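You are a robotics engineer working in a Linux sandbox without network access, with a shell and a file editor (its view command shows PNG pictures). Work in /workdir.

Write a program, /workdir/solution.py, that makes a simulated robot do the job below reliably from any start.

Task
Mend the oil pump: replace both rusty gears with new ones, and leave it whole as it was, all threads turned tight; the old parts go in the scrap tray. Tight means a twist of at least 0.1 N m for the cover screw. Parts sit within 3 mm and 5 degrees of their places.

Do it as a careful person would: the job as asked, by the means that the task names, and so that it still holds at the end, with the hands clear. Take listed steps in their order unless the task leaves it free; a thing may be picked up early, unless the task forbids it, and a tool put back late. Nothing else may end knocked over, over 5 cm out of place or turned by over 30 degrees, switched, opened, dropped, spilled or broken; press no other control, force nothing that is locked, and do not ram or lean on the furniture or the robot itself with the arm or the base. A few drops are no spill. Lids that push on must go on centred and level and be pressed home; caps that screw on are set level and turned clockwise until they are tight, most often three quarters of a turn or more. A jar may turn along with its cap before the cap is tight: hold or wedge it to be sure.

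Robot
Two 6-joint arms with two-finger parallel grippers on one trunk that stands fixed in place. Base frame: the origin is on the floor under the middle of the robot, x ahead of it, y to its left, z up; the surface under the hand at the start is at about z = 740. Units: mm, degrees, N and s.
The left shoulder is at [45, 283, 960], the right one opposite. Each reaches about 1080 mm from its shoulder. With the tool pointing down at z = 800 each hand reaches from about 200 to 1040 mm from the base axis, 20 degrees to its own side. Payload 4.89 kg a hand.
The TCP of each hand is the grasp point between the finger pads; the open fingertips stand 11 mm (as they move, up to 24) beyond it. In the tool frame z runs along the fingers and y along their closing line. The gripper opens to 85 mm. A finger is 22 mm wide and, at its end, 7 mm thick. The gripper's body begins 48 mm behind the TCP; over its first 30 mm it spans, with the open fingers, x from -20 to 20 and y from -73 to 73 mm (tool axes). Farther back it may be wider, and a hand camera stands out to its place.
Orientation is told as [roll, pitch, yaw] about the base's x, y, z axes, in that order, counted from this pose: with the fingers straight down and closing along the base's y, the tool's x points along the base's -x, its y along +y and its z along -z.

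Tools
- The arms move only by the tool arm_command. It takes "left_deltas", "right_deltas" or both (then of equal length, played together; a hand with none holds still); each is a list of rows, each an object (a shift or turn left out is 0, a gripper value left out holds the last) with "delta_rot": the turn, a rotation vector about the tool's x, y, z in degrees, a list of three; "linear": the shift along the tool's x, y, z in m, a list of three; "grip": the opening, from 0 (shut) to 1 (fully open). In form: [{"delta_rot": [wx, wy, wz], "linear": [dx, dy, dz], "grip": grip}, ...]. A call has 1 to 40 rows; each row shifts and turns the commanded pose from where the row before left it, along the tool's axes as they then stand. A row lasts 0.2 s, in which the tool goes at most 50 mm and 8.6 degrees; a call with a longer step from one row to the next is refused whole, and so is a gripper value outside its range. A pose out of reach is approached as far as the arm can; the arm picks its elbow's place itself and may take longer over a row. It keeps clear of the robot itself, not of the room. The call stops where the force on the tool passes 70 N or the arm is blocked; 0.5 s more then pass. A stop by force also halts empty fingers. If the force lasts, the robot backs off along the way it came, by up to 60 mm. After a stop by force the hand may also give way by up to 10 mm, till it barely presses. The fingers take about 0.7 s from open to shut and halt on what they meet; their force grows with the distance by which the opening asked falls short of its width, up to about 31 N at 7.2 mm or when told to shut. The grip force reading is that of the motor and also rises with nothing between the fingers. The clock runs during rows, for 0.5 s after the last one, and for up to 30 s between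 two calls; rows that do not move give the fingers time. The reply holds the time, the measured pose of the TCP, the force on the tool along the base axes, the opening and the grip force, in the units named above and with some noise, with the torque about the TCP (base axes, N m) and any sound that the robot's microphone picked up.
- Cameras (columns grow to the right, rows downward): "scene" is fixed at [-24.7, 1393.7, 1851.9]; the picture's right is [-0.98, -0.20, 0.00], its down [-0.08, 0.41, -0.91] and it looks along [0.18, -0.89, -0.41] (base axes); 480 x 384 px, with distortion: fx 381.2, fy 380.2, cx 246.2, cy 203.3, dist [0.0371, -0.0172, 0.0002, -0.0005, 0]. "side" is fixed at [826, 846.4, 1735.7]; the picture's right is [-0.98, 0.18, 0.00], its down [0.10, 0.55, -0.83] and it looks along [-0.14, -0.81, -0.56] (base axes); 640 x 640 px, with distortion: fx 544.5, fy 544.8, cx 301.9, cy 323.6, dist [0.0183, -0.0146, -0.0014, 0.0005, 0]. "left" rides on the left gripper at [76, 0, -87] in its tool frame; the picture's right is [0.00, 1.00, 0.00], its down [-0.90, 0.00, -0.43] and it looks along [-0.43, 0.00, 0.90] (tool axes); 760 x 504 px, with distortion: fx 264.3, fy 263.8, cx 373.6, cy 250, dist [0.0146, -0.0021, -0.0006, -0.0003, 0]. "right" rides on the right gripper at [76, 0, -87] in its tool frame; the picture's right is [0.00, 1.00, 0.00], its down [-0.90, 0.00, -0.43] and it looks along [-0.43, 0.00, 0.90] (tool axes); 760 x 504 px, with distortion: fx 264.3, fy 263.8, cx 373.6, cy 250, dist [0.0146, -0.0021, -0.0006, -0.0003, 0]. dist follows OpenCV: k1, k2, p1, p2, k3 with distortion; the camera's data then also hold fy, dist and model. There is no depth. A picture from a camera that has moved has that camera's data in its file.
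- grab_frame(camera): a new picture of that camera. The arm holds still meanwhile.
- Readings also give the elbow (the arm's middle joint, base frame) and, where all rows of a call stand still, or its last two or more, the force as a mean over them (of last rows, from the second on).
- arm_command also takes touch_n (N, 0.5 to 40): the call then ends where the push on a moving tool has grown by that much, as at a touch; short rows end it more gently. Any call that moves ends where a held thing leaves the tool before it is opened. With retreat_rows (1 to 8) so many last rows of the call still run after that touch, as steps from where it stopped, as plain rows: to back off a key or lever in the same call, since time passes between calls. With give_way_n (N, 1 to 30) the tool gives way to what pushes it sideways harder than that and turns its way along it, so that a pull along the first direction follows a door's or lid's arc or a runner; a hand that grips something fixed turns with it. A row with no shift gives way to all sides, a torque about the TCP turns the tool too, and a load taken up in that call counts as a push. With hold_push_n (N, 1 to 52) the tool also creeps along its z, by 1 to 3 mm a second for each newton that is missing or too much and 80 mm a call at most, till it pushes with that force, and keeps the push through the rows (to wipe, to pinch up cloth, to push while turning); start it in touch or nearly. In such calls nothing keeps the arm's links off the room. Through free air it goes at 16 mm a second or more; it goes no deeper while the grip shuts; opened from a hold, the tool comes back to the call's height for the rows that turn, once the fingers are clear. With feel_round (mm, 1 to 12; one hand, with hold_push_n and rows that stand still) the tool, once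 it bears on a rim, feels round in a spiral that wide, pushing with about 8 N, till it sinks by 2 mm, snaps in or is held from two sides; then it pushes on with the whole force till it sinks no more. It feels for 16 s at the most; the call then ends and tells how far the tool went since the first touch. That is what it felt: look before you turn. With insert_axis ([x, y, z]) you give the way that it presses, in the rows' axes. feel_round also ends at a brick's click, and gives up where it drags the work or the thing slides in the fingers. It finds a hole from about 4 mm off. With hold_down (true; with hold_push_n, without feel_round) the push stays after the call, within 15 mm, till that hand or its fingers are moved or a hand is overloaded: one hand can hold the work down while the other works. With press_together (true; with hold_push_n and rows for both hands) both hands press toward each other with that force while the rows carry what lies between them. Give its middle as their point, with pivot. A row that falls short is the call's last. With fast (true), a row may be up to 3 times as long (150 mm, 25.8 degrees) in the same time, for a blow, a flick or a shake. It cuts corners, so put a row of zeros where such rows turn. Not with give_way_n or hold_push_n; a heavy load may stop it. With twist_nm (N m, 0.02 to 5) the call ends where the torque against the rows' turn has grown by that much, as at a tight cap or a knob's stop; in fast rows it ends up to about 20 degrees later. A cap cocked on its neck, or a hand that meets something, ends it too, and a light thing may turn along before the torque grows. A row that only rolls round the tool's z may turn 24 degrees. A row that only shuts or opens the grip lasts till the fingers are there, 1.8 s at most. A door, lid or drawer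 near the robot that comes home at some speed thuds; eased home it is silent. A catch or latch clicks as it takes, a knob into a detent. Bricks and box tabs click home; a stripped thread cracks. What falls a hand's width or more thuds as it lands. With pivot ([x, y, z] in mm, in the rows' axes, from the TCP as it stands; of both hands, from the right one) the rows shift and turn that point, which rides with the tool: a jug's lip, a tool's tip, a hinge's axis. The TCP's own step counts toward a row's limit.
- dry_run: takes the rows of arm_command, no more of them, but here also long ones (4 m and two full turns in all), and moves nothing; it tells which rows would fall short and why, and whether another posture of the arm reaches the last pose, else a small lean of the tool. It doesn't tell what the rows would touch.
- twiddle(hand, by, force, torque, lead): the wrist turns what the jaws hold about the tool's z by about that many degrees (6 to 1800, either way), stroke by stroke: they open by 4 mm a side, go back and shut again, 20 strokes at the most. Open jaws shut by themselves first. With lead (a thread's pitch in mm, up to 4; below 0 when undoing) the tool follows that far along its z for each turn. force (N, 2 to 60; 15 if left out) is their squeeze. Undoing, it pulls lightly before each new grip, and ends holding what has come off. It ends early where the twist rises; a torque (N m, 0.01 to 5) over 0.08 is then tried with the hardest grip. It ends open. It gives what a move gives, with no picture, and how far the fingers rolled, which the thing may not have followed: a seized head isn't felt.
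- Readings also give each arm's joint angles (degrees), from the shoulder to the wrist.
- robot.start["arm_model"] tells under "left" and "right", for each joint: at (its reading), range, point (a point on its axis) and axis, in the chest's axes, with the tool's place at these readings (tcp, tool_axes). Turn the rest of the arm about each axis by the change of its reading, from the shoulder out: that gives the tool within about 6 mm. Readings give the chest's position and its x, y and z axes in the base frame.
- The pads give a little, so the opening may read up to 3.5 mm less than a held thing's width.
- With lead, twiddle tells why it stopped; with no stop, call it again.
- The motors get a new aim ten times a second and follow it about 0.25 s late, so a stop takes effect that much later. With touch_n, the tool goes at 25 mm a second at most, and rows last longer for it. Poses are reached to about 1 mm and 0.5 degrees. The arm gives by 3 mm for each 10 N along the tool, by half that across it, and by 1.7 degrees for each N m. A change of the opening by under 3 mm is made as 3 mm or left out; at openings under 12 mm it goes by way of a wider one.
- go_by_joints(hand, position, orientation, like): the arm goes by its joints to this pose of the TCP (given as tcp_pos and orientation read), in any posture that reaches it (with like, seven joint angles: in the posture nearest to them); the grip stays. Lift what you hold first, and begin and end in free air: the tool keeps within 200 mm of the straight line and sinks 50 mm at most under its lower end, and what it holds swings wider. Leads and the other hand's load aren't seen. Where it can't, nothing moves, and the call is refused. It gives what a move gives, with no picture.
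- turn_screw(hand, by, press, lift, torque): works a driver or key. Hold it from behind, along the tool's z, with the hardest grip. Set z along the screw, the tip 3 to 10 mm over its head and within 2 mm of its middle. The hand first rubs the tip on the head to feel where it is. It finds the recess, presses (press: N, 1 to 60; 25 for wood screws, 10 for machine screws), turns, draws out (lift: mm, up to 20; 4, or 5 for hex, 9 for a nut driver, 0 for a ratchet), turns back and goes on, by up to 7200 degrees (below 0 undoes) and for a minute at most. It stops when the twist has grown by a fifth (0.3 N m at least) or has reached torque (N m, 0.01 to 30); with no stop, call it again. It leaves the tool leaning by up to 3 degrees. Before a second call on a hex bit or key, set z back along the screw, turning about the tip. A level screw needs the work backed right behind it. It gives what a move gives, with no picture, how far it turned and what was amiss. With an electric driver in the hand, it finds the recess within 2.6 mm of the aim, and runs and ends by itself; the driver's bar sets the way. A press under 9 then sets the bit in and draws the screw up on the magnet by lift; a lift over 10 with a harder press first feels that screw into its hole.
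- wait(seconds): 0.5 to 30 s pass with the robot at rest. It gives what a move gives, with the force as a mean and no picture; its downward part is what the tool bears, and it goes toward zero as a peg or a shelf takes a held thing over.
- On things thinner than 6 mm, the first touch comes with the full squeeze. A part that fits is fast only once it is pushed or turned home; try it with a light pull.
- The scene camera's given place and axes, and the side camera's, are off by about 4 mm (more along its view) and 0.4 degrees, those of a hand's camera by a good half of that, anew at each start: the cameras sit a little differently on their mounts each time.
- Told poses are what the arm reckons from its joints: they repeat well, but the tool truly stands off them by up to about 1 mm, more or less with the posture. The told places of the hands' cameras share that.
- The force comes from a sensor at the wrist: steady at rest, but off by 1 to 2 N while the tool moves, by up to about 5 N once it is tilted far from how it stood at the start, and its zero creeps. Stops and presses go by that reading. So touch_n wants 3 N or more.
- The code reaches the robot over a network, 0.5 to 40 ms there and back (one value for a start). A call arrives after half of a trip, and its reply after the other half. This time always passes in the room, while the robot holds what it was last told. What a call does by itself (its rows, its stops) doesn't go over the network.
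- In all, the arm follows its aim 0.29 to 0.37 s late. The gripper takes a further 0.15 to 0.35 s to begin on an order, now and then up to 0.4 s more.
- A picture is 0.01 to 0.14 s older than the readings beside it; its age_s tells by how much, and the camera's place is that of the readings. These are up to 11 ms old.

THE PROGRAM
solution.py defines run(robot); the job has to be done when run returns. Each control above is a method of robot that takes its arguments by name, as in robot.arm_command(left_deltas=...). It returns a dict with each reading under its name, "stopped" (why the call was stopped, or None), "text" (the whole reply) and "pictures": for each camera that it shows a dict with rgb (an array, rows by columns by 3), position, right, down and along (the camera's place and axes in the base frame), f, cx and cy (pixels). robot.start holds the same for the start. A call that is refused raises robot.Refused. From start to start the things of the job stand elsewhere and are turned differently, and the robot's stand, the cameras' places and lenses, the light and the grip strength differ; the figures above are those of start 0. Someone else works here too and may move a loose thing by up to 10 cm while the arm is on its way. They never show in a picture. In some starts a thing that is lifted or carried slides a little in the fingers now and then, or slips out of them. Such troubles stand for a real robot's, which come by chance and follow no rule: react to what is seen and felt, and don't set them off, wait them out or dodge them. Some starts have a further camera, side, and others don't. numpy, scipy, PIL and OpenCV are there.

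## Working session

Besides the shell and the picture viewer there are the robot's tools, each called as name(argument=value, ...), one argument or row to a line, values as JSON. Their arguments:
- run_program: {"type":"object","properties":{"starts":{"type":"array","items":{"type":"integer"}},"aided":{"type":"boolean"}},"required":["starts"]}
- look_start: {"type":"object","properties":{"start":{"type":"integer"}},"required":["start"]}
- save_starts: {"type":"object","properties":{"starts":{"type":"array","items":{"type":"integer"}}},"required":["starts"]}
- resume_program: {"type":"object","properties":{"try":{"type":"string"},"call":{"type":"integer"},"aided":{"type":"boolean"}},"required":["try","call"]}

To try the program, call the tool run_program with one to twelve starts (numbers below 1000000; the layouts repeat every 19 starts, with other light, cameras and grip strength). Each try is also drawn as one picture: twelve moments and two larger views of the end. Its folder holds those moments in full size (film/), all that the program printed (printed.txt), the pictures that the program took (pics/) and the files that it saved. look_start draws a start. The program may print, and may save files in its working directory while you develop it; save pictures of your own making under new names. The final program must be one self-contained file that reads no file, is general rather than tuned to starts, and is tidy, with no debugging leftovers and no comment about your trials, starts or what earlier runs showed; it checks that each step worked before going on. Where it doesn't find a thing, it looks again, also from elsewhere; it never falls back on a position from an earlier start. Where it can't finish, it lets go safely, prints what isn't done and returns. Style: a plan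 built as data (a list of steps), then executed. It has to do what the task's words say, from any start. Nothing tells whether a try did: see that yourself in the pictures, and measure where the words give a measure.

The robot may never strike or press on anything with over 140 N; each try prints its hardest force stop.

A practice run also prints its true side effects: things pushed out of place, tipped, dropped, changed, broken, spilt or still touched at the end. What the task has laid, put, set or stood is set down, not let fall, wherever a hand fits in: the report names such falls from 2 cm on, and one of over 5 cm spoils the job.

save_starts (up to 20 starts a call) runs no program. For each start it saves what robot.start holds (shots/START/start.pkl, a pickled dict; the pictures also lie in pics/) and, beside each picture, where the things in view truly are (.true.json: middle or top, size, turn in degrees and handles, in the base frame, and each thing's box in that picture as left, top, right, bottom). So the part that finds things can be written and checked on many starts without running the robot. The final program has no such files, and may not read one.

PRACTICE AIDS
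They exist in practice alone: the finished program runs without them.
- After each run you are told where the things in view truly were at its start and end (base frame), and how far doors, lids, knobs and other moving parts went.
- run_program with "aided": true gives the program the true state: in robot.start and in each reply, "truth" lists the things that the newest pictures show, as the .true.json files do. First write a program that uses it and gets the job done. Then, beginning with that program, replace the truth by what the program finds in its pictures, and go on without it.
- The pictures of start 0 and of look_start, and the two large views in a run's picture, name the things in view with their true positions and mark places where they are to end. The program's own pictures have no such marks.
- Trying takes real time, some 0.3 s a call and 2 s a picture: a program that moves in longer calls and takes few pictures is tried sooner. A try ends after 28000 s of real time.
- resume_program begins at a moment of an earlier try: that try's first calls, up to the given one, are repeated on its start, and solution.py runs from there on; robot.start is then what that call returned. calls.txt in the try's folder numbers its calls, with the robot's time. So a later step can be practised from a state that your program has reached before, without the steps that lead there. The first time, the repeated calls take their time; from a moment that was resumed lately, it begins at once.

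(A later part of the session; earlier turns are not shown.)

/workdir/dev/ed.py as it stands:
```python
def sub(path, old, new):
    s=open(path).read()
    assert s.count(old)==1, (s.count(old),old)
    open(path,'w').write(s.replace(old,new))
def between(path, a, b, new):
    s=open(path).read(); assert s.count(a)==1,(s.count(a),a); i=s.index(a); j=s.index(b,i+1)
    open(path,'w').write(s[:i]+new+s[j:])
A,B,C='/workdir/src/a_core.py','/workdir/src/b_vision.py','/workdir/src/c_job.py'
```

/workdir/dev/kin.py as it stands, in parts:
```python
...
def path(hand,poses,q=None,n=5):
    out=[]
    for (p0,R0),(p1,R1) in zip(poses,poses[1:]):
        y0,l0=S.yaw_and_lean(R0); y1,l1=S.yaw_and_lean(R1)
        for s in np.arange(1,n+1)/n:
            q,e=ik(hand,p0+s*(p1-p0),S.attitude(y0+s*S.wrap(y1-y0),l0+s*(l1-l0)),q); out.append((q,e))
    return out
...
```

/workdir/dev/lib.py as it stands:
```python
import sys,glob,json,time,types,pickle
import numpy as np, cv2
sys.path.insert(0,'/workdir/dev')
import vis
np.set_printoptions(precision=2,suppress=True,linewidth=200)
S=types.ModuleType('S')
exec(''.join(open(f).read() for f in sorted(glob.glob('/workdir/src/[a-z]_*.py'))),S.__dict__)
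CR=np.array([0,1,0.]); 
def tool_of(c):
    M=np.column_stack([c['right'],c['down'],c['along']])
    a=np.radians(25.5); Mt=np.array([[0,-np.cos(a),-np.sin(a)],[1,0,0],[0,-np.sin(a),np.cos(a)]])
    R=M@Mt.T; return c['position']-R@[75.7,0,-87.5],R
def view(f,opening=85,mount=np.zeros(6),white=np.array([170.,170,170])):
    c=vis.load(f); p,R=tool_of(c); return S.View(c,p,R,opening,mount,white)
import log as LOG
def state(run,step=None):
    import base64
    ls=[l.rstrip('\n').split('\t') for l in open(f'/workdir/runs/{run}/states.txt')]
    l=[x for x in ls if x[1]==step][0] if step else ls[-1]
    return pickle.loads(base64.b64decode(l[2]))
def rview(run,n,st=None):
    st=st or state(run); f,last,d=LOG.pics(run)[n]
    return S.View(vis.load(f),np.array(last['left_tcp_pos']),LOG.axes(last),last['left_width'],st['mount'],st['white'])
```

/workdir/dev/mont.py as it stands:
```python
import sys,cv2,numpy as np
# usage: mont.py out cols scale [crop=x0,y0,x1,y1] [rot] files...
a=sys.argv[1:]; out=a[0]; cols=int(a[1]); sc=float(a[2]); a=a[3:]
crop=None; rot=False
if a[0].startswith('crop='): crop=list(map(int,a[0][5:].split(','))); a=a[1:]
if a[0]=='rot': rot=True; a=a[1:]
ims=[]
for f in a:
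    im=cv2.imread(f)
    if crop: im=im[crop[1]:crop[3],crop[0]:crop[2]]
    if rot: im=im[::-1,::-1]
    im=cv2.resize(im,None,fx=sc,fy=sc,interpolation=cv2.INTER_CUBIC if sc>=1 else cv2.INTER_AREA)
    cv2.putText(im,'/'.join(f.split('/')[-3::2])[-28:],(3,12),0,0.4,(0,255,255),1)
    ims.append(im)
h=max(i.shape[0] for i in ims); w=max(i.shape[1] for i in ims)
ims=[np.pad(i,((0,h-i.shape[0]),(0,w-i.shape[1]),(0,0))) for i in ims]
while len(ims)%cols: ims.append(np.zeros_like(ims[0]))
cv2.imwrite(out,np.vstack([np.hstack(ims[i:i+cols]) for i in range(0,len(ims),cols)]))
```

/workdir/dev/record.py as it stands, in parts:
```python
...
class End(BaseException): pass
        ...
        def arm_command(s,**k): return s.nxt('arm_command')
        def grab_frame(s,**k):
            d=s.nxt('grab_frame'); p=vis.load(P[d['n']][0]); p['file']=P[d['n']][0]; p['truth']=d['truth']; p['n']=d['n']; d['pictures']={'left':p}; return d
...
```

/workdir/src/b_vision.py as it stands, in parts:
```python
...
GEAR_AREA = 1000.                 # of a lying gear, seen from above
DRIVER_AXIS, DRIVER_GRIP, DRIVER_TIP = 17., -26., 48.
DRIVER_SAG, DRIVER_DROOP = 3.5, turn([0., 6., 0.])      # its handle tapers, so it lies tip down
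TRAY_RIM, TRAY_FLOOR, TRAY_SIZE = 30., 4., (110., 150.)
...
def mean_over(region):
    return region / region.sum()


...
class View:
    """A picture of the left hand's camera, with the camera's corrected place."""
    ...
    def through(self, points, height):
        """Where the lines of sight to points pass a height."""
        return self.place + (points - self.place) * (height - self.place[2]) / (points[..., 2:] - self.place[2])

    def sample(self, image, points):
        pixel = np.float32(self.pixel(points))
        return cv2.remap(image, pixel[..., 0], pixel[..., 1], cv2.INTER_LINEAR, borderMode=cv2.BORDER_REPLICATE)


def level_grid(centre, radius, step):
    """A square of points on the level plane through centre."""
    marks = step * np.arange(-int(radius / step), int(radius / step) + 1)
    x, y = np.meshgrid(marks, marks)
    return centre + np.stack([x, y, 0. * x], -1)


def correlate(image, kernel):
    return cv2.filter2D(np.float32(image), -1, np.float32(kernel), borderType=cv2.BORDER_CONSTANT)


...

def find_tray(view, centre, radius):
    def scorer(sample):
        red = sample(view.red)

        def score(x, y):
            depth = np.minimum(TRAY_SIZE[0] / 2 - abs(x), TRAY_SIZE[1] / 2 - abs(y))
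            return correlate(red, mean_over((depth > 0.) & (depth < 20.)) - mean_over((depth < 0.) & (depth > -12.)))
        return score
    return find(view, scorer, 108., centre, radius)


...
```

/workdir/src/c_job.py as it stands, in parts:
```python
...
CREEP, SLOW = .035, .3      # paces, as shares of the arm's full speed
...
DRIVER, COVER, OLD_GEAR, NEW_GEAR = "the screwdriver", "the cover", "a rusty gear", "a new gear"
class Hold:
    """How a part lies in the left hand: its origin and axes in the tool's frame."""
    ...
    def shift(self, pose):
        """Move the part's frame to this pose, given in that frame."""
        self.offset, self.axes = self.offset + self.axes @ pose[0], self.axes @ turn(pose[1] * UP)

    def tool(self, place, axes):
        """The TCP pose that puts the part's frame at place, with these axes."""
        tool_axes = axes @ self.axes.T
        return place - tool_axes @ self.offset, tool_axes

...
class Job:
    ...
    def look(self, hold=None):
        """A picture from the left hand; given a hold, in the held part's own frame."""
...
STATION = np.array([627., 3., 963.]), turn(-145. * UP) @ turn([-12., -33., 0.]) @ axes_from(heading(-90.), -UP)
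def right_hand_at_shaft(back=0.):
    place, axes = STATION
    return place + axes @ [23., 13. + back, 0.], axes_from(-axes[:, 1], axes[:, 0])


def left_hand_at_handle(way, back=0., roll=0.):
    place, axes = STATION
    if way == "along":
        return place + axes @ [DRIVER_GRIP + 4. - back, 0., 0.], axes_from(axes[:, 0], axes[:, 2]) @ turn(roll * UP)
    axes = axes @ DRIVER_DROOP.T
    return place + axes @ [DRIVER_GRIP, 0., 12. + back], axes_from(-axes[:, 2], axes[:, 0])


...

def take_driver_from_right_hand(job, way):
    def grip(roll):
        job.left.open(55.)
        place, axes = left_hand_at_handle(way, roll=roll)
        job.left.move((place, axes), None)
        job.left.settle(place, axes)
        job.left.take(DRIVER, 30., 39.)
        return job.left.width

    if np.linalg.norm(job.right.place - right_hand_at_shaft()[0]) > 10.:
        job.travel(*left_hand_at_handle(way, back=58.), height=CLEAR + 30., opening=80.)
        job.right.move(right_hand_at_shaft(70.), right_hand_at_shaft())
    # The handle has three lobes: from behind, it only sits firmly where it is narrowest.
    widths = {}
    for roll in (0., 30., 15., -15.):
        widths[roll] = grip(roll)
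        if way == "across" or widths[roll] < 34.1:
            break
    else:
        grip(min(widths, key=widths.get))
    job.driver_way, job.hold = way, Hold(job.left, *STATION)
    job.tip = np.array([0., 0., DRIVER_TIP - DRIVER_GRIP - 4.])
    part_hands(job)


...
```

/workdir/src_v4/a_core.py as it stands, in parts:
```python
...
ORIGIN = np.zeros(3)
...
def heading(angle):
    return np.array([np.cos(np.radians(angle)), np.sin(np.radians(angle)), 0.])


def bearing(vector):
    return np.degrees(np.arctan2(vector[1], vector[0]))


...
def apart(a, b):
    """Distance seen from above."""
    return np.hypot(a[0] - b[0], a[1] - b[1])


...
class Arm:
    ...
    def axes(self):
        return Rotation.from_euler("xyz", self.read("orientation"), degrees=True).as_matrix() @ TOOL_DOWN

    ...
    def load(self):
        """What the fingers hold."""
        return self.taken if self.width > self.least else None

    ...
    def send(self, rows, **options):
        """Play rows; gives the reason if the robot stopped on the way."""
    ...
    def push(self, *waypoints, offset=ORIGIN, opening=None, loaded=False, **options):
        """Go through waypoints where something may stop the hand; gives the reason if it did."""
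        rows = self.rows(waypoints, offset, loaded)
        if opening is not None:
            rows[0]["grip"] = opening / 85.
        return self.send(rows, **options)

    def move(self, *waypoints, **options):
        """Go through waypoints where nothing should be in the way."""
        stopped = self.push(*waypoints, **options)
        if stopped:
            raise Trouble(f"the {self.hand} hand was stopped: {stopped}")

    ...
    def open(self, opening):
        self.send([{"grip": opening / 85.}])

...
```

```bash
cd /workdir; python3 dev/log.py 038_start364 136 182 | cut -c1-250
```

```text
136 431 lift_cover>travel [726.3 -36.3 876.6] [   0    0 -135] F [-0.2  0.3 -0.1] w 50.4 5.6 
137 434 lift_cover>pick>approach [726.2 -36.2 830.2] [   0    0 -135] F [-0.1 -0.1  1. ] w 50.4 5.6 cov[-2.2  0.5 20.2]y-135t0 
138 435 ake_cover_off>lift_cover>pick>take [726.2 -36.2 830.3] [   0    0 -135] F [-0.8  0.2  1.2] w 24.8 5.6 cov[-2.2  0.5 20.3]y-135t0 
139 437 take_cover_off>lift_cover [726.3 -36.1 842.2] [   0    0 -135] F [ 0.1 -0.1 -1.8] w 24.8 5.6 cov[-2.3  0.5 20.2]y-135t0 
140 438 lift_cover>lift [726.4 -36.3 861.5] [   0    0 -135] F [0.2 0.  0. ] w 0.0 5.6 cov[-2.1 -0.1 51.5]y-135t0 stopped in row 3 (left hand): the held thing left the tool; the commanded pose is now the 
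      # TROUBLE take the cover off the cover slipped out of the left hand
141 440 raise_left_hand [726.5 -36.2 912.2] [   0    0 -135] F [-0.2  0.2 -0.3] w 0.0 5.6 
142 442 hover_over_cover>travel [726.5 -36.  905.6] [   0    0 -135] F [0.1 0.3 0.2] w 50.4 5.6 
143    pic e_cover_off>cover_on_pump>look
      # find_pump 0.5223609 (([724.23, -36.76, 810. ]), (-135.0))
      # measure_gear 0.00 None
      # measure_gear 0.00 None
144 445 aim>travel [798.9  44.4 912.7] [  0   0 -45] F [-0.1  0.   0.1] w 50.4 5.6 
145    pic ver_off>free_spot>look_at>look
146 448 aim>travel [ 629.8 -125.8  912.8] [  0   0 -45] F [-0.2  0.2  0. ] w 50.4 5.6 
147    pic ver_off>free_spot>look_at>look
148 451 aim>travel [943.5 202.  913.5] [  2  -3 -45] F [ 0.3 -0.3  0.1] w 50.4 5.6 
149    pic ver_off>free_spot>look_at>look
150 454 aim>travel [674.1  13.  913.7] [  0   0 -45] F [ 0.2 -0.3 -0.1] w 50.4 5.6 
151    pic ver_off>free_spot>look_at>look
152 456 lift_cover>travel [726.8 -35.5 876.3] [   0    0 -135] F [0.1 0.  0.2] w 50.4 5.6 
153 459 lift_cover>pick>approach [725.4 -36.1 830.4] [   0    0 -135] F [-0.2 -0.1  0.1] w 50.4 5.6 cov[-1.6  1.1 20.4]y-135t0 
154 461 ake_cover_off>lift_cover>pick>take [725.7 -36.3 830.5] [   0    0 -135] F [ 0.4 -0.3  0.4] w 24.8 5.6 cov[-1.7  0.8 20.5]y-135t0 
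155 463 take_cover_off>lift_cover [725.8 -36.1 836.5] [   0    0 -135] F [ 1.   0.3 -4.5] w 24.8 5.6 cov[-1.9  0.8 20.5]y-135t0 stopped in row 7 (left hand): the force on the tool changed by as much as was asked; the c
156 464 take_cover_off>lift_cover>open [725.8 -36.  836.5] [   0    0 -135] F [0.1 0.1 0.6] w 49.6 5.6 cov[-1.8  0.7 26.5]y-135t0 
      # TROUBLE take the cover off the cover is stuck
157 466 raise_left_hand [724.7 -36.3 912.4] [   0    0 -135] F [0.2 0.5 0. ] w 49.6 5.6 
158 469 take_driver_from_right_hand>travel [ 671.7   14.1 1028.2] [-33  12 -58] F [-0.4  0.4  0.3] w 80.8 5.6 
159 472 driver>take_driver_from_right_hand [ 671.4   14.2 1028.4] [-33  12 -58] F [-0.8  1.   0.4] w 80.8 5.6 
160 473 e_driver_from_right_hand>grip>open [ 671.6   14.3 1028.2] [-33  12 -58] F [-0.6  0.9  0.6] w 54.7 5.6 
161 474 take_driver_from_right_hand>grip [639.    5.8 981. ] [-34  11 -59] F [-0.3  0.5  0.6] w 54.7 5.6 drv[ 4.   0.2 21.7]y-176t79 
162 476 e_driver_from_right_hand>grip>take [639.1   5.9 981.1] [-34  11 -59] F [0.1 0.8 1.1] w 33.2 5.6 drv[ 3.9  0.1 21.8]y-176t79 
163 477 er_from_right_hand>part_hands>open [639.    5.8 980.8] [-34  11 -59] F [-0.7  0.5  0.6] w 33.2 40.0 drv[ 4.   0.1 21.5]y-176t79 
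164 480 _driver_from_right_hand>part_hands [639.1   5.7 980.8] [-34  11 -59] F [-0.6  0.6  0.3] w 33.2 40.0 drv[ 4.1  0.1 21.5]y-176t79 
165 482 measure_tip>travel [724.8 -37.2 907. ] [  0   0 -45] F [-0.1  0.   0.2] w 33.2 40.0 drv[ 3.6  1.  22. ]y129t83 
166 486 _driver_on_screw>measure_tip>lower [725.4 -36.9 891.9] [  0   0 -45] F [0.6 0.1 0.4] w 33.2 40.0 drv[ 3.8  0.4 21.9]y129t83 stopped in row 15 (left hand): the force on the tool changed by as much as was asked; the 
167 487 set_driver_on_screw>measure_tip [724.3 -37.3 894.5] [  0   0 -45] F [ 0.4 -0.1 -0.2] w 33.2 40.0 drv[ 3.3  0.  21.5]y129t83 
168    pic iver_on_screw>measure_tip>look
      # find_tip 0.7452581 [723.4 -36.7 824.6]
169 490 come>travel [735.9   5.9 888.5] [   0    0 -158] F [0.1 0.  0.2] w 33.2 40.0 drv[ 4.2  0.4 21.5]y15t83 
170 491 feel_for_hole>hover [736.2   6.  889. ] [   0    0 -158] F [-0.2  0.4  0.5] w 33.2 40.0 drv[ 4.8  1.  22. ]y19t83 
171 493 come>feel_for_hole>lower [736.6   6.6 884.1] [   0    0 -158] F [0.  1.1 1.9] w 33.2 40.0 drv[ 4.2  1.2 22.1]y16t83 
172 495 set_driver_on_screw>come>lower [736.4   6.7 883.2] [   0    0 -158] F [0.1 0.9 0.2] w 33.2 40.0 drv[ 4.3  1.4 21.2]y16t83 stopped in row 3 (left hand): the force on the tool changed by as much as was asked; the c
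      # feel z 813.30 screw [737.23  7.11] tip [ 0.84 -0.21 69.9 ] F [ 0.1 -0.2 -1.7] twist -0.01 w 33.20 stopped in row 3 (left hand):
173 500 undo_screw>stroke>follow [736.6   6.4 882.3] [   0    0 -140] F [ 0.2 -0.3  0.2] w 36.0 40.0 drv[ 3.8  2.4 21.3]y15t83 stopped in row 22 (left hand): the torque grew by the amount asked; the commanded pose is 
      # feel z 812.40 screw [737.21  6.9 ] tip [ 0.93 -0.03 69.9 ] F [ 0.2 -1.4 -1.7] twist -0.00 w 36.00 stopped in row 22 (left hand):
174 504 undo_screw>stroke>follow [737.7   7.5 883.5] [ 0  0 68] F [-2.4  0.2  5.8] w 36.0 40.0 drv[ 4.2  1.1 21.5]y-139t83 
      # feel z 813.60 screw [736.95  6.81] tip [ 0.66 -0.09 69.9 ] F [-2.4 -0.9 3.9] twist -0.01 w 36.00
175 507 undo_screw>stroke>follow [735.7   6.3 881.8] [   0    0 -158] F [-3.3  2.   9.3] w 36.0 40.0 drv[ 4.7  2.3 20.8]y-3t83 
      # feel z 811.91 screw [736.83  6.81] tip [ 0.75 -0.01 69.9 ] F [-3.3 0.9 7.4] twist -0.02 w 36.00
176 512 undo_screw>stroke>follow [736.9   6.3 881.8] [   0    0 -112] F [-2.5  2.7  8.4] w 36.0 40.0 drv[ 3.7  1.8 20.8]y41t83 
      # feel z 811.90 screw [736.84  6.89] tip [ 0.68 -0.06 69.9 ] F [-2.5 1.6 6.5] twist -0.02 w 36.00
177 515 undo_screw>stroke>follow [736.3   7.8 882.3] [  0   0 115] F [0.6 1.2 7.8] w 36.0 40.0 drv[ 4.6  1.4 21.3]y-89t83 
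      # feel z 812.40 screw [736.88  6.92] tip [ 0.72 -0.04 69.9 ] F [0.6 0.1 5.9] twist -0.01 w 36.00
178 522 undo_screw>stroke>follow [736.7   6.6 882.3] [   0    0 -111] F [-0.7  1.   8. ] w 36.0 40.0 drv[ 3.4  2.2 21.3]y43t83 
      # feel z 812.40 screw [736.85  6.99] tip [ 0.65 -0.03 69.9 ] F [-0.7 -0.1 6.1] twist 0.00 w 36.00
179 525 undo_screw>stroke>follow [736.5   7.3 882.3] [  0   0 115] F [1.  1.5 5.8] w 36.0 40.0 drv[ 4.1  1.4 21.3]y-88t83 
      # feel z 812.40 screw [736.9  6.92] tip [ 0.58 0.03 69.9 ] F [1. 0.4 3.9] twist 0.00 w 36.00
180 529 undo_screw>leave [735.8   6.7 888.4] [  0   0 130] F [0.1 0.6 0.1] w 36.0 40.0 drv[ 4.5  2.  21.4]y-78t83 
181 532 measure_tip>travel [724.8 -37.1 906. ] [  0   0 -45] F [0.1 0.1 0.1] w 36.0 40.0 drv[ 3.5  0.9 21. ]y108t83 
182 536 _driver_on_screw>measure_tip>lower [725.4 -37.  891.2] [  0   0 -45] F [0.4 0.  1. ] w 36.0 40.0 drv[ 3.2  1.1 21.2]y107t83 stopped in row 14 (left hand): the force on the tool changed by as much as was asked; the 
```

```bash
cd /workdir && python3 dev/log.py 038_start210 191 197 | cut -c1-330; python3 dev/log.py 038_start210 250 256 | cut -c1-330; python3 dev/log.py 038_start211 16 30 | cut -c1-330; python3 dev/t_slide.py 038 | cut -c1-200 | head -40
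```

```text
191 540 hover>travel [702.2  42.6 860.2] [   0   30 -178] F [-0.7 -2.9  1.8] w 40.0 5.5 
192    pic ick_up_new_gear>seek>seek>look
      # measure_gear 0.7189832 (([708.31, 43.71, 782. ]), np.float32(-14.950818))
193 543 pick_up_new_gear>pick>approach [703.8  43.7 809. ] [   0   30 -178] F [-0.6 -2.8  1.3] w 40.0 5.5 new[-17.    0.7  37.6]y-159t0 
194 544 it_gear>pick_up_new_gear>pick>take [703.8  43.7 809.1] [   0   30 -178] F [-0.2 -2.7  1.9] w 12.0 5.5 new[-17.    0.7  37.7]y-159t0 
195 546 pick_up_new_gear>lift [703.4  43.5 854.3] [   0   30 -178] F [-1.  -2.2  0.5] w 0.0 5.5 stopped in row 5 (left hand): the held thing left the tool; the commanded pose is now the 
      # TROUBLE fit new gear 1 a new gear slipped out of the left hand
196 548 raise_left_hand [702.9  42.8 912.6] [   0   30 -178] F [-0.5 -3.3  0.9] w 0.0 5.5 
197 551 aim>travel [803.9 -17.9 893.4] [  0   0 -45] F [-0.1 -0.3 -0.5] w 0.0 5.5 
250 628 fish_up>travel [636.9  30.4 830.5] [   0    0 -110] F [ 0.3 -0.1  0.3] w 55.9 5.5 
251 632 fish_up>pick>approach [636.9  30.5 765.4] [   0    0 -110] F [ 0.5 -0.4  0.2] w 55.9 5.5 new[ 3.7 -0.2  8.4]y-20t90 
252 634 stand_gear_up>fish_up>pick>take [636.9  30.5 765.5] [   0    0 -110] F [ 0.2 -0.5  0.2] w 35.2 5.5 new[ 3.7 -0.2  8.5]y-20t90 
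253 636 fish_up>lift [636.6  30.9 825.2] [   0    0 -110] F [ 0.5 -0.8 -1.8] w 35.2 5.5 new[3.4 0.3 8.2]y-20t90 
254 640 carry_to>travel [643.3  38.  892.5] [  0   0 135] F [ 0.2 -0.6 -0.3] w 0.0 5.5 stopped in row 14 (left hand): the held thing left the tool; the commanded pose is now the heard: thud
      # TROUBLE fit new gear 2 a new gear slipped out of the left hand
255 641 raise_left_hand [643.6  38.8 911.8] [  0   0 135] F [ 0.3 -0.6 -0.7] w 0.0 5.5 
256 644 aim>travel [782.8 -40.4 893.6] [  0   0 -45] F [-0.1 -0.9  0. ] w 0.0 5.5 
16 27 pick_up_driver>pick>approach [757.2  88.1 765.6] [ 0  0 65] F [ 0.2 -0.2  0.1] w 47.3 85.1 drv[25.7  0.4  9.6]y-114t0 
17 28 ld_driver>pick_up_driver>pick>take [757.2  88.2 765.5] [ 0  0 65] F [ 0.2 -0.1  0. ] w 35.6 85.1 drv[26.7 -0.1  8.5]y-115t1 
18 30 pick_up_driver>lift [756.9  86.9 809.4] [ 0  0 65] F [ 0.5 -0.2 -1.1] w 35.6 85.1 drv[26.3 -0.2  8.4]y-115t1 
19 31 give_driver_to_right_hand>travel [756.8  87.1 922.3] [  0   0 -11] F [ 0.  -0.6  0.1] w 0.0 85.1 stopped in row 7 (left hand): the held thing left the tool; the commanded pose is now the 
      # TROUBLE take up the screwdriver the screwdriver slipped out of the left hand
20 32 raise_left_hand [756.7  87.  922.4] [  0   0 -11] F [ 0.1 -0.4  0.1] w 0.0 85.1 
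21 34 hover>travel [756.5  87.6 850.7] [ 0  0 65] F [ 0.1 -0.2  0.1] w 47.3 85.1 
22    pic river>pick_up_driver>seek>look
      # find_driver 0.6771209 (([775.83, 97.3 , 757. ]), (-126.0))
23 37 hover>travel [791.3 118.3 850.2] [ 0  0 54] F [-0.1 -0.3  0.2] w 47.3 85.1 
24    pic river>pick_up_driver>seek>look
      # find_driver 0.7270714 (([775.23, 96.9 , 757. ]), (-126.0))
25 39 hold_driver>pick_up_driver [790.4 117.8 821. ] [ 0  0 54] F [ 0.2 -0.3  0.3] w 47.3 85.1 
26 42 pick_up_driver>pick>approach [791.4 116.9 773.5] [ 0  0 54] F [ 0.2 -0.3 -0.2] w 47.3 85.1 drv[25.1  5.9 19.4]y-133t100 stopped in row 11 (left hand): the force on the tool changed by as much as was asked; the 
27 43 pick>approach [790.8 117.9 778. ] [ 0  0 54] F [ 0.5 -0.3 -0.1] w 47.3 85.1 drv[25.7  4.5 23.9]y-133t100 
28 45 ld_driver>pick_up_driver>pick>take [790.8 117.8 778. ] [ 0  0 54] F [ 0.4 -0.3 -0.1] w 31.9 85.1 drv[25.8  3.2 23.9]y-133t100 
29 46 pick_up_driver>lift [790.2 118.2 822.8] [ 0  0 54] F [ 0.2 -0.4 -1. ] w 31.9 85.1 drv[25.4  3.9 23.9]y-133t100 
30 50 give_driver_to_right_hand>travel [636.1  15.2 987.2] [-62 -53   6] F [ 2.6 -0.4 -1.1] w 31.9 85.1 drv[25.9  3.4 24.2]y-166t117 
038_start201 0
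038_start203 2
    123 give_driv>travel drv d[-2.  -0.3 -4.2] w33.6>33.6 moved 169 tilt 82>79
    272 measure_t>travel drv d[-1.2  0.1 -3.2] w33.1>34.0 moved 50 tilt 83>83
038_start206 0
038_start210 3
    146 take_cove>lift_cove cov d[0.2 0.5 8.2] w25.3>24.8 moved 11 tilt 0>0
    195 SLIP pick_up_new_gear>lift from [703.8  43.7 809.1] at [703.4  43.5 854.3] new gear
    254 SLIP carry_to>travel from None at [643.3  38.  892.5] None
038_start211 2
    19 SLIP give_driver_to_right_hand>travel from [756.9  86.9 809.4] at [756.8  87.1 922.3] stubby screwdriver
    32 give_driv>take drv d[-0.2 -0.3 -4.9] w31.9>31.9 moved 2 tilt 118>119
038_start315 0
038_start364 1
    140 SLIP lift_cover>lift from [726.3 -36.1 842.2] at [726.4 -36.3 861.5] pump cover
038_start369 3
    287 come>travel drv d[ 0.3  0.  -4.6] w33.2>33.7 moved 41 tilt 83>83
    292 measure_t>travel drv d[-0.2 -0.4 -3.4] w33.7>34.3 moved 43 tilt 83>83
    398 give_driv>travel drv d[-2.5  0.2 -0.8] w33.2>33.2 moved 162 tilt 84>81
```

```bash
cd /workdir && for s in 201 211 210 203; do echo == $s; awk '{printf "%s:%s%s ", $1, $2, ($4=="grab_frame"?"P":"")}' runs/032_start$s/calls.txt | tr ' ' '\n' | awk -F: -v s=$s '(s==201&&$1>155&&$1<200)||(s==211&&$1>190&&$1<216)||(s==210&&$1>205&&$1<290)||(s==203&&$1>180&&$1<250)' | tr '\n' ' '; echo; ls runs/032_start$s/pics | grep left.png | cut -c1-3 | tr '\n' ' ' | cut -c1-330; echo; done
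```

```text
== 201
156:461.7 157:461.7P 158:464.7 159:466.1 160:468.1 161:470.8 162:470.8P 163:473.4 164:478.6 165:479.8 166:481.4 167:483.6 168:483.6P 169:486.9 170:486.9P 171:490.0 172:491.2 173:493.2 174:494.9 175:496.1 176:498.0 177:498.0P 178:501.0 179:501.0P 180:503.5 181:503.5P 182:505.1 183:505.1P 184:507.6 185:511.0 186:513.0 187:515.0 188:517.8 189:517.8P 190:520.5 191:525.6 192:527.0 193:528.7 194:530.5 195:530.5P 196:533.1 197:533.1P 198:534.6 199:534.6P 
000 002 005 007 009 012 014 017 055 093 127 165 167 169 172 174 187 189 191 193 195 201 207 209 217 219 221 223 229 236 238 240 242 254 256 258 260 262 264 266 268 270 273 275 286 288 291 298 304 317 332 347 363 387 409 442 

== 211
191:536.1 192:538.5 193:538.5P 194:541.5 195:541.5P 196:544.5 197:545.7 198:547.7 199:550.1 200:550.1P 201:552.7 202:557.7 203:558.6 204:561.0 205:561.0P 206:563.7 207:563.7P 208:565.0 209:565.0P 210:567.2 211:567.2P 212:568.7 213:568.7P 214:572.2 215:572.2P 
000 002 005 007 009 012 014 017 019 022 024 027 029 032 034 037 039 078 119 154 192 194 196 198 200 202 215 217 219 221 223 229 235 237 243 248 250 252 254 256 258 270 272 274 276 278 280 292 294 296 304 310 323 339 355 370 392 415 451 454 456 458 467 469 471 473 475 477 479 481 483 485 487 489 491 494 497 499 501 503 505 507 50

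== 210
206:588.6 207:589.8 208:589.9P 209:592.8 210:592.8P 211:594.5 212:594.5P 213:597.7 214:597.7P 215:600.7 216:602.0 217:603.8 218:606.9 219:608.6 220:609.8 221:614.3 222:618.4 223:620.1 224:621.3 225:621.4P 226:623.5 227:623.5P 228:626.7 229:626.7P 230:629.1 231:631.7 232:633.8 233:635.9 234:637.2 235:639.6 236:639.7P 237:641.0 238:648.0 239:650.8 240:652.3 241:653.8 242:653.8P 243:657.8 244:660.7 245:662.2 246:664.1 247:665.8 248:667.4 249:673.1 250:674.8 251:675.6 252:681.3 253:683.0 254:684.3 255:685.4 256:688.3 257:689.4 258:691.0 259:693.9 260:695.4 261:696.6 262:697.7 263:703.4 264:705.2 265:706.2 266:707.3 267:710.2 268:711.3 269:712.4 270:715.2 271:716.5 272:717.8 273:719.9 274:722.1 275:723.8 276:724.7 277:726.0 278:728.3 279:729.6 280:730.5 281:731.9 282:733.2 283:734.9 284:735.8 285:737.9 286:739.2 287:740.8 288:742.8 289:744.2 
000 002 005 007 009 012 014 017 055 107 142 179 181 183 185 187 200 202 205 207 209 214 221 223 228 234 237 239 241 252 255 257 259 270 272 275 282 288 343 359 375 391 412 435 471 

== 203
181:521.2 182:526.5 183:527.9 184:529.6 185:532.0 186:532.1P 187:534.4 188:534.4P 189:535.9 190:535.9P 191:539.2 192:539.2P 193:542.2 194:543.6 195:545.1 196:548.0 197:550.9 198:550.9P 199:552.4 200:552.4P 201:555.9 202:555.9P 203:558.9 204:560.4 205:562.2 206:565.1 207:566.8 208:568.0 209:572.5 210:576.4 211:577.9 212:579.2 213:579.2P 214:581.9 215:581.9P 216:583.7 217:583.7P 218:586.1 219:586.1P 220:589.5 221:589.6P 222:592.3 223:592.4P 224:594.5 225:594.6P 226:596.8 227:596.8P 228:599.2 229:599.2P 230:602.6 231:602.6P 232:605.4 233:605.4P 234:607.6 235:607.6P 236:609.8 237:609.8P 238:612.3 239:612.3P 240:614.2 241:614.2P 242:615.7 243:615.8P 244:618.4 245:621.6 246:622.7 247:625.2 248:627.3 249:630.4 
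000 002 005 007 009 012 014 017 055 094 133 171 173 175 177 180 193 195 197 199 201 206 213 215 220 227 229 231 233 239 241 244 255 257 259 262 264 266 268 270 272 274 276 278 280 282 284 286 299 311 313 325 327 329 336 342 355 371 386 412 433 455 490 
```

```bash
cd /workdir && cat > solution.py <<'EOF'
import numpy as np
def run(robot):
    def show(r):
        print({k: v for k, v in r.items() if k.endswith(('tcp_pos', 'orientation', 'width', 'ft_force')) or k in ('t', 'stopped')})
        print([(t['name'], t.get('centre'), t.get('yaw'), t.get('tilt')) for t in r.get('truth', []) if 'driver' in t['name']])
    show(robot.start)
    for c in ('left', 'right'):
        show(robot.grab_frame(camera=c))
    show(robot.arm_command(left_deltas=[{"grip": 0.}]))
    for c in ('left', 'right'):
        show(robot.grab_frame(camera=c))
EOF
```

```text
(no output)
```

resume_program(
  try="032_start210",
  call=246,
  aided=true,
)

```text
start 210: the program ran to its end; ended at 666 s after 5 calls; force stops 0; side effects: pump driver is still touched; picture: runs/039_start210/film.png
truly, at the start (base frame, mm): new gear middle [708.0, 43.0, 768.0], turned -159.0 degrees; new gear middle [978.0, 203.0, 768.0], turned 134.0 degrees; pump cover middle [761.0, -3.0, 810.0], turned -135.0 degrees; cover screw middle [773.0, 42.0, 800.0], turned -135.0 degrees; cover screw middle [805.0, 9.0, 800.0], turned -135.0 degrees; cover screw middle [733.0, -31.0, 800.0], turned -135.0 degrees; scrap tray top [631.0, -123.0, 744.0], turned -139.0 degrees; stubby screwdriver middle [837.0, 207.0, 756.0], turned -137.0 degrees; screw block middle [870.0, 156.0, 747.0], turned -135.0 degrees; gear block middle [923.0, 106.0, 755.0], turned -139.0 degrees; scrap tray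 middle [631.0, -123.0, 755.0], turned -139.0 degrees; precombustion cup middle [975.0, 369.0, 749.0], turned -75.0 degrees; leaflet middle [868.0, -171.0, 873.0], turned -136.0 degrees
truly, at the end (base frame, mm): new gear middle [774.0, 11.0, 784.0], turned -135.0 degrees; new gear middle [753.0, -11.0, 784.0], turned 136.0 degrees; pump cover middle [761.0, -3.0, 810.0], turned -135.0 degrees; cover screw middle [773.0, 42.0, 806.0], turned -146.0 degrees; cover screw middle [805.0, 9.0, 806.0], turned -60.0 degrees; cover screw middle [733.0, -31.0, 806.0], turned 125.0 degrees; rusty gear middle [617.0, -103.0, 761.0], turned -53.0 degrees; rusty gear middle [659.0, -140.0, 761.0], turned -47.0 degrees; scrap tray top [631.0, -123.0, 744.0], turned -139.0 degrees; stubby screwdriver middle [614.0, 4.0, 951.0], turned -164.0 degrees; scrap tray middle [631.0, -123.0, 755.0], turned -139.0 degrees; leaflet middle [868.0, -171.0, 873.0], turned -136.0 degrees; screw block middle [870.0, 156.0, 747.0], turned -135.0 degrees; gear block middle [923.0, 106.0, 755.0], turned -139.0 degrees
{'stopped': None, 't': 664.1, 'left_tcp_pos': [648.0, 10.8, 988.5], 'left_orientation': [-31.3, 10.7, -58.2], 'left_ft_force': [23.5, 10.9, 10.4], 'left_width': 59.6, 'right_tcp_pos': [598.5, -9.0, 944.8], 'right_orientation': [19.7, -53.1, 15.5], 'right_ft_force': [-20.5, -9.8, -16.2], 'right_width': 5.5}
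[('stubby screwdriver', [619.0, 7.0, 950.0], -164.0, 71)]
{'stopped': None}
[('stubby screwdriver', [619.0, 7.0, 950.0], -164.0, 71)]
{'stopped': None}
[('stubby screwdriver', [619.0, 7.0, 950.0], -164.0, 71)]
{'stopped': None, 't': 665.6, 'left_tcp_pos': [653.0, 14.2, 988.0], 'left_orientation': [-30.6, 10.6, -58.2], 'left_ft_force': [36.2, 19.5, 8.7], 'left_width': 37.5, 'right_tcp_pos': [594.8, -11.3, 945.2], 'right_orientation': [19.8, -53.3, 15.3], 'right_ft_force': [-32.9, -17.5, -14.4], 'right_width': 5.5}
[('stubby screwdriver', [615.0, 4.0, 951.0], -164.0, 71)]
{'stopped': None}
[('stubby screwdriver', [615.0, 4.0, 951.0], -164.0, 71)]
{'stopped': None}
[('stubby screwdriver', [614.0, 4.0, 951.0], -164.0, 71)]
```

```bash
cd /workdir && python3 dev/build.py final >/dev/null; ls runs/039_start210/pics | grep png | tail -5; P=runs/039_start210/pics; python3 dev/mont.py /tmp/m.png 2 0.8 $(ls $P/*.png | tail -4); python3 dev/log.py 038_start210 28 42 | cut -c1-260
```

```text
295_left.png
296_right.png
298_left.png
299_right.png
28 50 take_driver_from_right_hand>grip [638.6   6.  981.1] [-34  -6 -83] F [ 1.   2.6 -1.6] w 55.2 5.5 drv[ 3.6 -1.3 23.7]y-174t73 
29 51 grip>settle [640.1   6.4 980.9] [-34  -6 -83] F [ 1.1  3.  -1.9] w 55.2 5.5 drv[ 3.3 -2.6 24.5]y-174t73 
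30 53 e_driver_from_right_hand>grip>take [639.9   6.2 981. ] [-35  -6 -83] F [ 1.4  3.  -1.2] w 35.2 5.5 drv[ 3.5 -2.4 24.4]y-174t73 
31 54 e_driver_from_right_hand>grip>open [639.9   6.2 980.9] [-35  -6 -83] F [ 1.1  2.9 -1.3] w 55.2 5.5 drv[ 3.5 -2.4 24.3]y-174t73 
32 56 take_driver_from_right_hand>grip [638.9   6.6 981.1] [-35   3 -71] F [ 0.9  2.9 -1.6] w 55.2 5.5 drv[ 3.5 -0.6 24. ]y-174t73 
33 57 e_driver_from_right_hand>grip>take [639.1   6.6 981.3] [-35   3 -71] F [ 1.3  3.1 -1.2] w 35.6 5.5 drv[ 3.9 -1.4 24.8]y-175t72 
34 59 e_driver_from_right_hand>grip>open [639.1   6.6 981.3] [-35   3 -71] F [ 1.2  2.7 -1.6] w 55.7 5.5 drv[ 3.9 -1.4 24.8]y-174t72 
35 60 take_driver_from_right_hand>grip [638.9   5.7 980.4] [-30  20 -45] F [ 0.6  2.9 -1.8] w 55.7 5.5 drv[ 4.6  1.  23.9]y-174t72 
36 61 grip>settle [639.3   6.9 981.4] [-30  19 -45] F [ 0.8  2.6 -1.9] w 55.7 5.5 drv[ 3.8  0.5 25.1]y-174t72 
37 63 e_driver_from_right_hand>grip>take [639.4   6.9 981.4] [-30  19 -45] F [ 0.7  3.  -2. ] w 34.0 5.5 drv[ 3.9  0.4 25.1]y-174t72 
38 65 er_from_right_hand>part_hands>open [639.3   6.9 981.2] [-30  19 -45] F [ 0.9  2.7 -2.1] w 34.0 40.0 drv[ 3.9  0.3 24.9]y-174t72 
39 68 _driver_from_right_hand>part_hands [639.3   6.9 981.1] [-30  19 -45] F [ 0.7  3.1 -1.8] w 34.0 40.0 drv[ 3.9  0.3 24.8]y-174t72 
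40 70 measure_tip>travel [760.9  -3.1 906.6] [  0   0 -45] F [ 0.1 -0.4  1.2] w 34.0 40.0 drv[ 3.5 -0.6 24.6]y128t83 
41 73 _driver_on_screw>measure_tip>lower [760.8  -2.7 895.1] [  0   0 -45] F [ 0.2 -0.5  1.1] w 34.0 40.0 drv[ 3.2  0.6 25.1]y128t83 stopped in row 13 (left hand): the force on the tool changed by as much as was asked; the 
42 74 set_driver_on_screw>measure_tip [760.9  -2.8 897.9] [  0   0 -45] F [ 0.1 -0.5  0.4] w 34.0 40.0 drv[ 3.3  0.6 24.9]y128t83 
```

View /tmp/m.png

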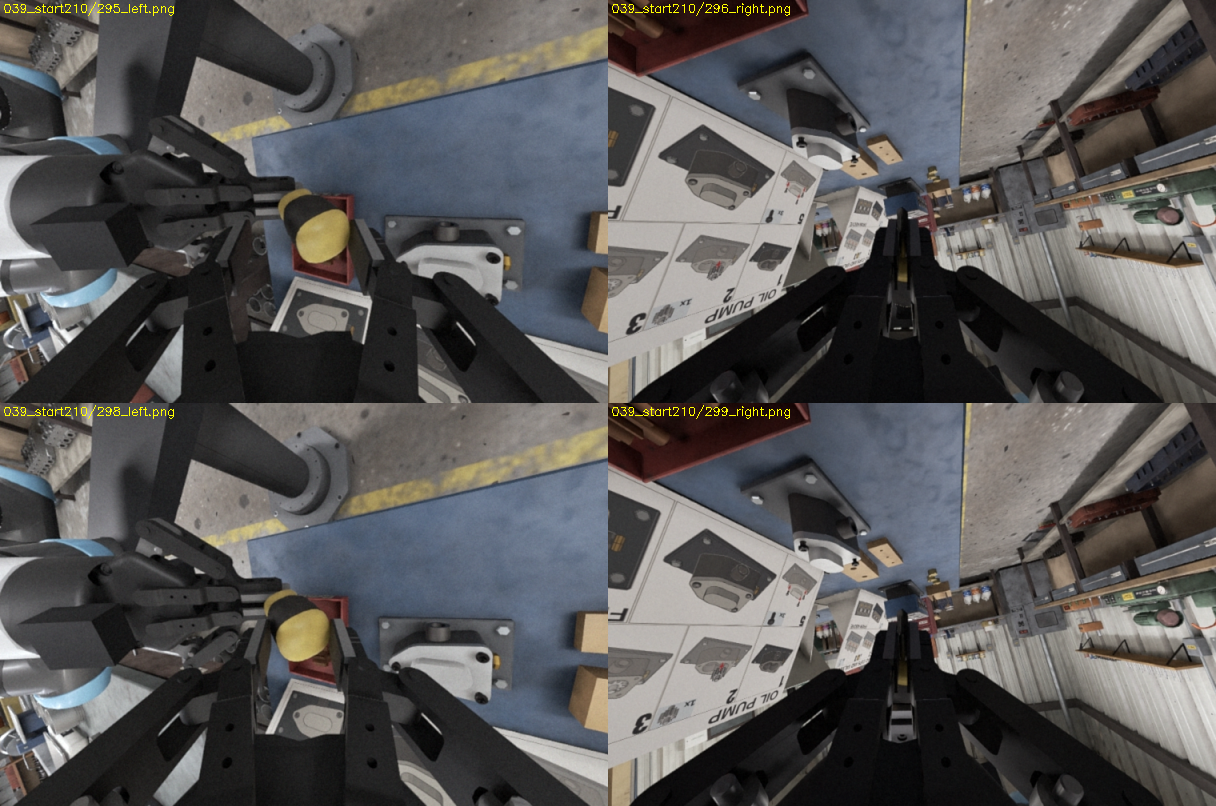

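```bash
cd /workdir && cat > dev/x_hand.py <<'EOF'
def run(robot):
    job = Job(robot); L, R = job.left, job.right
    R.taken, R.least = DRIVER, 3.
    job.pump = (np.array([761., -3., 798.]), -135.)
    def show(w):
        t = [t for t in job.arms.reading.get('truth', []) if 'driver' in t['name']]
        print(w, 'F', L.force, 'w', L.width, R.width, *[(STATION[1].T @ (np.array(x['centre']) - STATION[0]), L.axes.T @ (np.array(x['centre']) - L.place), x['yaw'], x['tilt']) for x in t],
              'R', STATION[1].T @ (R.place - STATION[0]), job.arms.reading['stopped'])
    L.push(left_hand_at_handle('along', back=58.), None, opening=80., loaded=True); show('back')
    L.move(left_hand_at_handle('along', back=58.), None); R.move(right_hand_at_shaft(), None); show('back')
    job.look(); robot.grab_frame(camera='right')
    L.push((*left_hand_at_handle('along'), SLOW), None, touch_n=8.); show('in')
    job.look()
    L.send([{'grip': 0.}]); show('shut')
    job.look()
    R.open(40.); show('released')
    job.look()
EOF
python3 dev/build.py exp dev/x_hand.py
```

```text
UNDEFINED x in top
UNDEFINED i in top
unused reach in calibrate
unused heads in misses
unused on_face in usable
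```

resume_program(
  try="032_start210",
  call=246,
  aided=true,
)

```text
start 210: the program ran to its end; ended at 675 s after 11 calls; force stops 0; side effects: pump driver is still touched; picture: runs/040_start210/film.png
truly, at the start (base frame, mm): new gear middle [708.0, 43.0, 768.0], turned -159.0 degrees; new gear middle [978.0, 203.0, 768.0], turned 134.0 degrees; pump cover middle [761.0, -3.0, 810.0], turned -135.0 degrees; cover screw middle [773.0, 42.0, 800.0], turned -135.0 degrees; cover screw middle [805.0, 9.0, 800.0], turned -135.0 degrees; cover screw middle [733.0, -31.0, 800.0], turned -135.0 degrees; scrap tray top [631.0, -123.0, 744.0], turned -139.0 degrees; stubby screwdriver middle [837.0, 207.0, 756.0], turned -137.0 degrees; screw block middle [870.0, 156.0, 747.0], turned -135.0 degrees; gear block middle [923.0, 106.0, 755.0], turned -139.0 degrees; scrap tray middle [631.0, -123.0, 755.0], turned -139.0 degrees; precombustion cup middle [975.0, 369.0, 749.0], turned -75.0 degrees; leaflet middle [868.0, -171.0, 873.0], turned -136.0 degrees
truly, at the end (base frame, mm): pump cover middle [761.0, -3.0, 810.0], turned -135.0 degrees; cover screw middle [773.0, 42.0, 806.0], turned -146.0 degrees; cover screw middle [805.0, 9.0, 806.0], turned -60.0 degrees; cover screw middle [733.0, -31.0, 806.0], turned 125.0 degrees; rusty gear middle [617.0, -103.0, 761.0], turned -53.0 degrees; rusty gear middle [659.0, -140.0, 761.0], turned -47.0 degrees; scrap tray top [631.0, -123.0, 744.0], turned -139.0 degrees; stubby screwdriver middle [618.0, 0.0, 955.0], turned -163.0 degrees; scrap tray middle [631.0, -123.0, 755.0], turned -139.0 degrees; leaflet middle [868.0, -171.0, 873.0], turned -136.0 degrees; screw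 block middle [870.0, 156.0, 747.0], turned -135.0 degrees; gear block middle [923.0, 106.0, 755.0], turned -139.0 degrees
back F [ 0.5  2.9 -2.7] w 80.5 5.5 (array([ 4.57, -5.77,  4.35]), array([ 4.44,  8.21, 79.65]), -164.0, 71) R [23.03 12.6   0.12] None
back F [ 0.7  2.6 -3.1] w 80.5 5.5 (array([ 4.57, -5.77,  4.35]), array([ 4.4 ,  6.48, 84.65]), -164.0, 71) R [23.04 12.66  0.04] None
in F [ 0.7  2.3 -2.2] w 80.5 5.5 (array([ 4.57, -5.77,  4.35]), array([ 4.14,  5.54, 27.02]), -164.0, 71) R [22.99 12.59 -0.01] None
shut F [10.1  9.3  0. ] w 37.3 5.5 (array([7.68, 0.82, 4.28]), array([ 3.95, -4.22, 33.33]), -170.0, 70) R [25.17 15.27 -0.32] None
released F [ 0.9  2.3 -2.6] w 36.8 40.0 (array([11.99,  3.15,  0.54]), array([ 0.26, -3.54, 33.64]), -163.0, 77) R [22.68 14.01 -0.12] None
```

```bash
cd /workdir && P=runs/040_start210/pics; ls $P/*.png | tail -5; python3 dev/mont.py /tmp/m.png 3 0.7 $(ls $P/*.png | tail -5)
```

```text
runs/040_start210/pics/299_left.png
runs/040_start210/pics/300_right.png
runs/040_start210/pics/302_left.png
runs/040_start210/pics/304_left.png
runs/040_start210/pics/306_left.png
```

View /tmp/m.png

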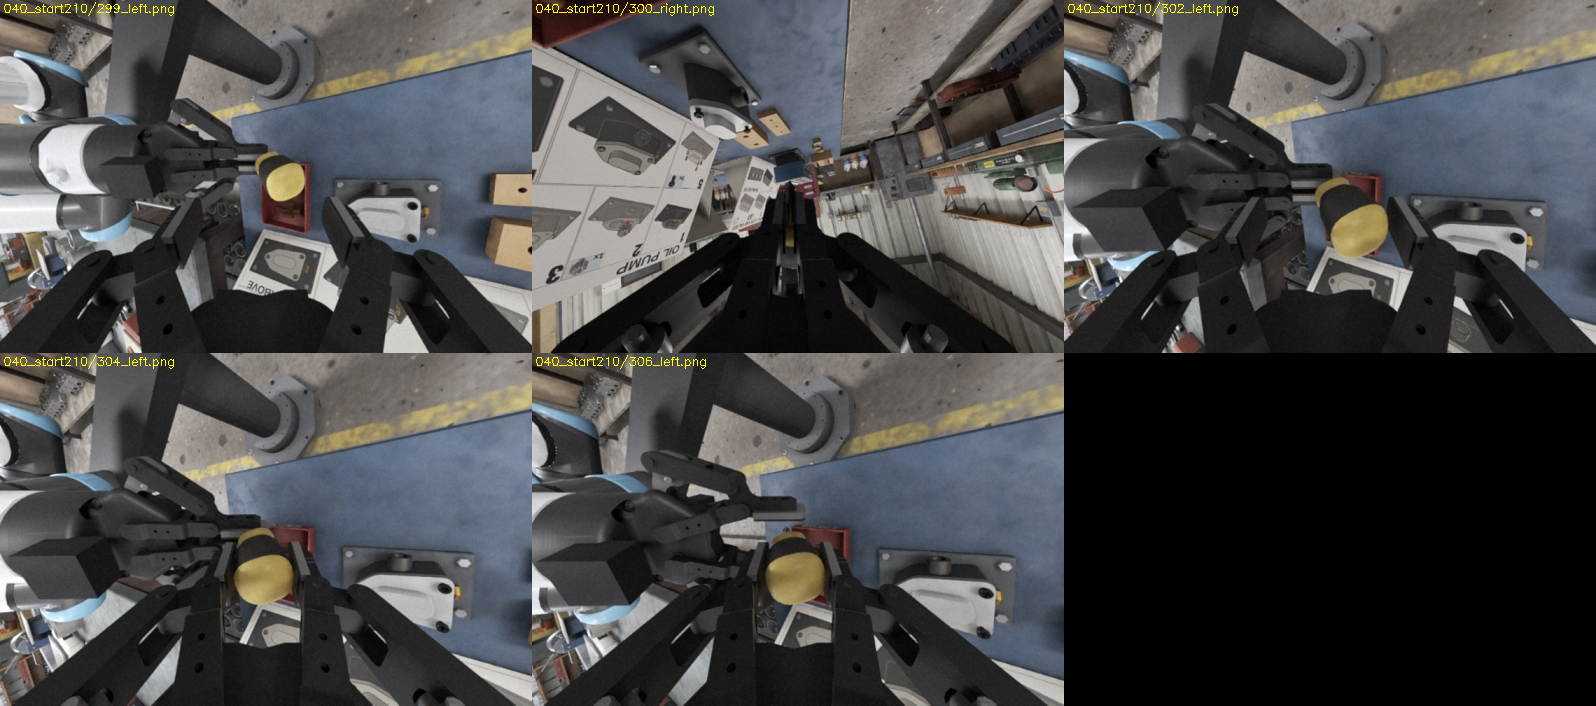

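```bash
cd /workdir && cat > /tmp/e4.py <<'EOF'
import sys
sys.path.insert(0, '/workdir/dev')
from ed import *
sub(B, "DRIVER_AXIS, DRIVER_GRIP, DRIVER_TIP = 17., -26., 48.\n", "DRIVER_AXIS = 17.                 # its height as it lies; then places along it:\nDRIVER_CAP, DRIVER_GRIP, DRIVER_SHAFT, DRIVER_TIP = -46., -26., 23., 48.\n")
sub(B, '''def find_tray(view''', '''def find_cap(view):
    """The screwdriver's cap from behind, given a view in the frame that the screwdriver should have."""
    grid = level_grid(ORIGIN, 45., .5)[..., ::-1] + [DRIVER_CAP, 0., 0.]
    radius = np.linalg.norm(level_grid(ORIGIN, 20., .5), axis=-1)
    scores = correlate(view.sample(np.maximum(view.yellow, view.burnt), grid),
                       mean_over(radius < 16.) - mean_over((radius > 16.) & (radius < 20.)))
    return scores.max(), view.through(grid[np.unravel_index(scores.argmax(), scores.shape)], 0.)


def find_tray(view''')
sub(C, "return place + axes @ [23., 13. + back, 0.]", "return place + axes @ [DRIVER_SHAFT, 13. + back, 0.]")
sub(C, '''def take_driver_from_right_hand(job, way):
''', '''def offer_driver(job):
    """Bring the screwdriver back in the right hand, and make up for it if it has slid or turned there."""
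    job.right.move(right_hand_at_shaft(70.), right_hand_at_shaft(), None)
    score, cap = find_cap(job.look(Hold(job.left, *STATION)))
    if score > .6 and 3. < apart(cap, [DRIVER_CAP, 0.]) < 35.:
        hold, angle = Hold(job.right, *STATION), bearing([DRIVER_SHAFT, 0., 0.] - cap)
        hold.shift((cap - DRIVER_CAP * heading(angle), angle))
        job.right.move(hold.tool(*STATION), None)


def take_driver_from_right_hand(job, way):
''')
sub(C, '''        job.right.move(right_hand_at_shaft(70.), right_hand_at_shaft())
    # The''', '''        offer_driver(job)
        job.left.move((*left_hand_at_handle(way), SLOW), touch_n=10.)
    # The''')
EOF
python3 /tmp/e4.py && python3 - <<'EOF'
import sys; sys.path.insert(0,'/workdir/dev')
from lib import *
for n in ('299','302'):
    c=vis.load(f'/workdir/runs/040_start210/pics/{n}_left.png'); p,R=tool_of(c)
    o,A=S.STATION; c.update({k:A.T@c[k] for k in ('right','down','along')},position=A.T@(c['position']-o))
    v=S.View(c,A.T@(p-o),A.T@R,80,np.zeros(6),np.array([173.,172,172])); s,cap=S.find_cap(v); print(s,cap,S.bearing([23,0,0]-cap),np.linalg.norm(cap-[4.57,-5.77,0]))
st=state('038_start210'); print(st['mount'])
EOF
```

```text
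0.8373679 [-23.2 -20.3   0. ] 23.693911308868405 31.370642245284614
0.74450046 [-27.7 -19.9   0. ] 21.41675356624115 35.17896347323861
[ 0.3  1.9 -0.5 -0.4 -0.3 -0.1]
```

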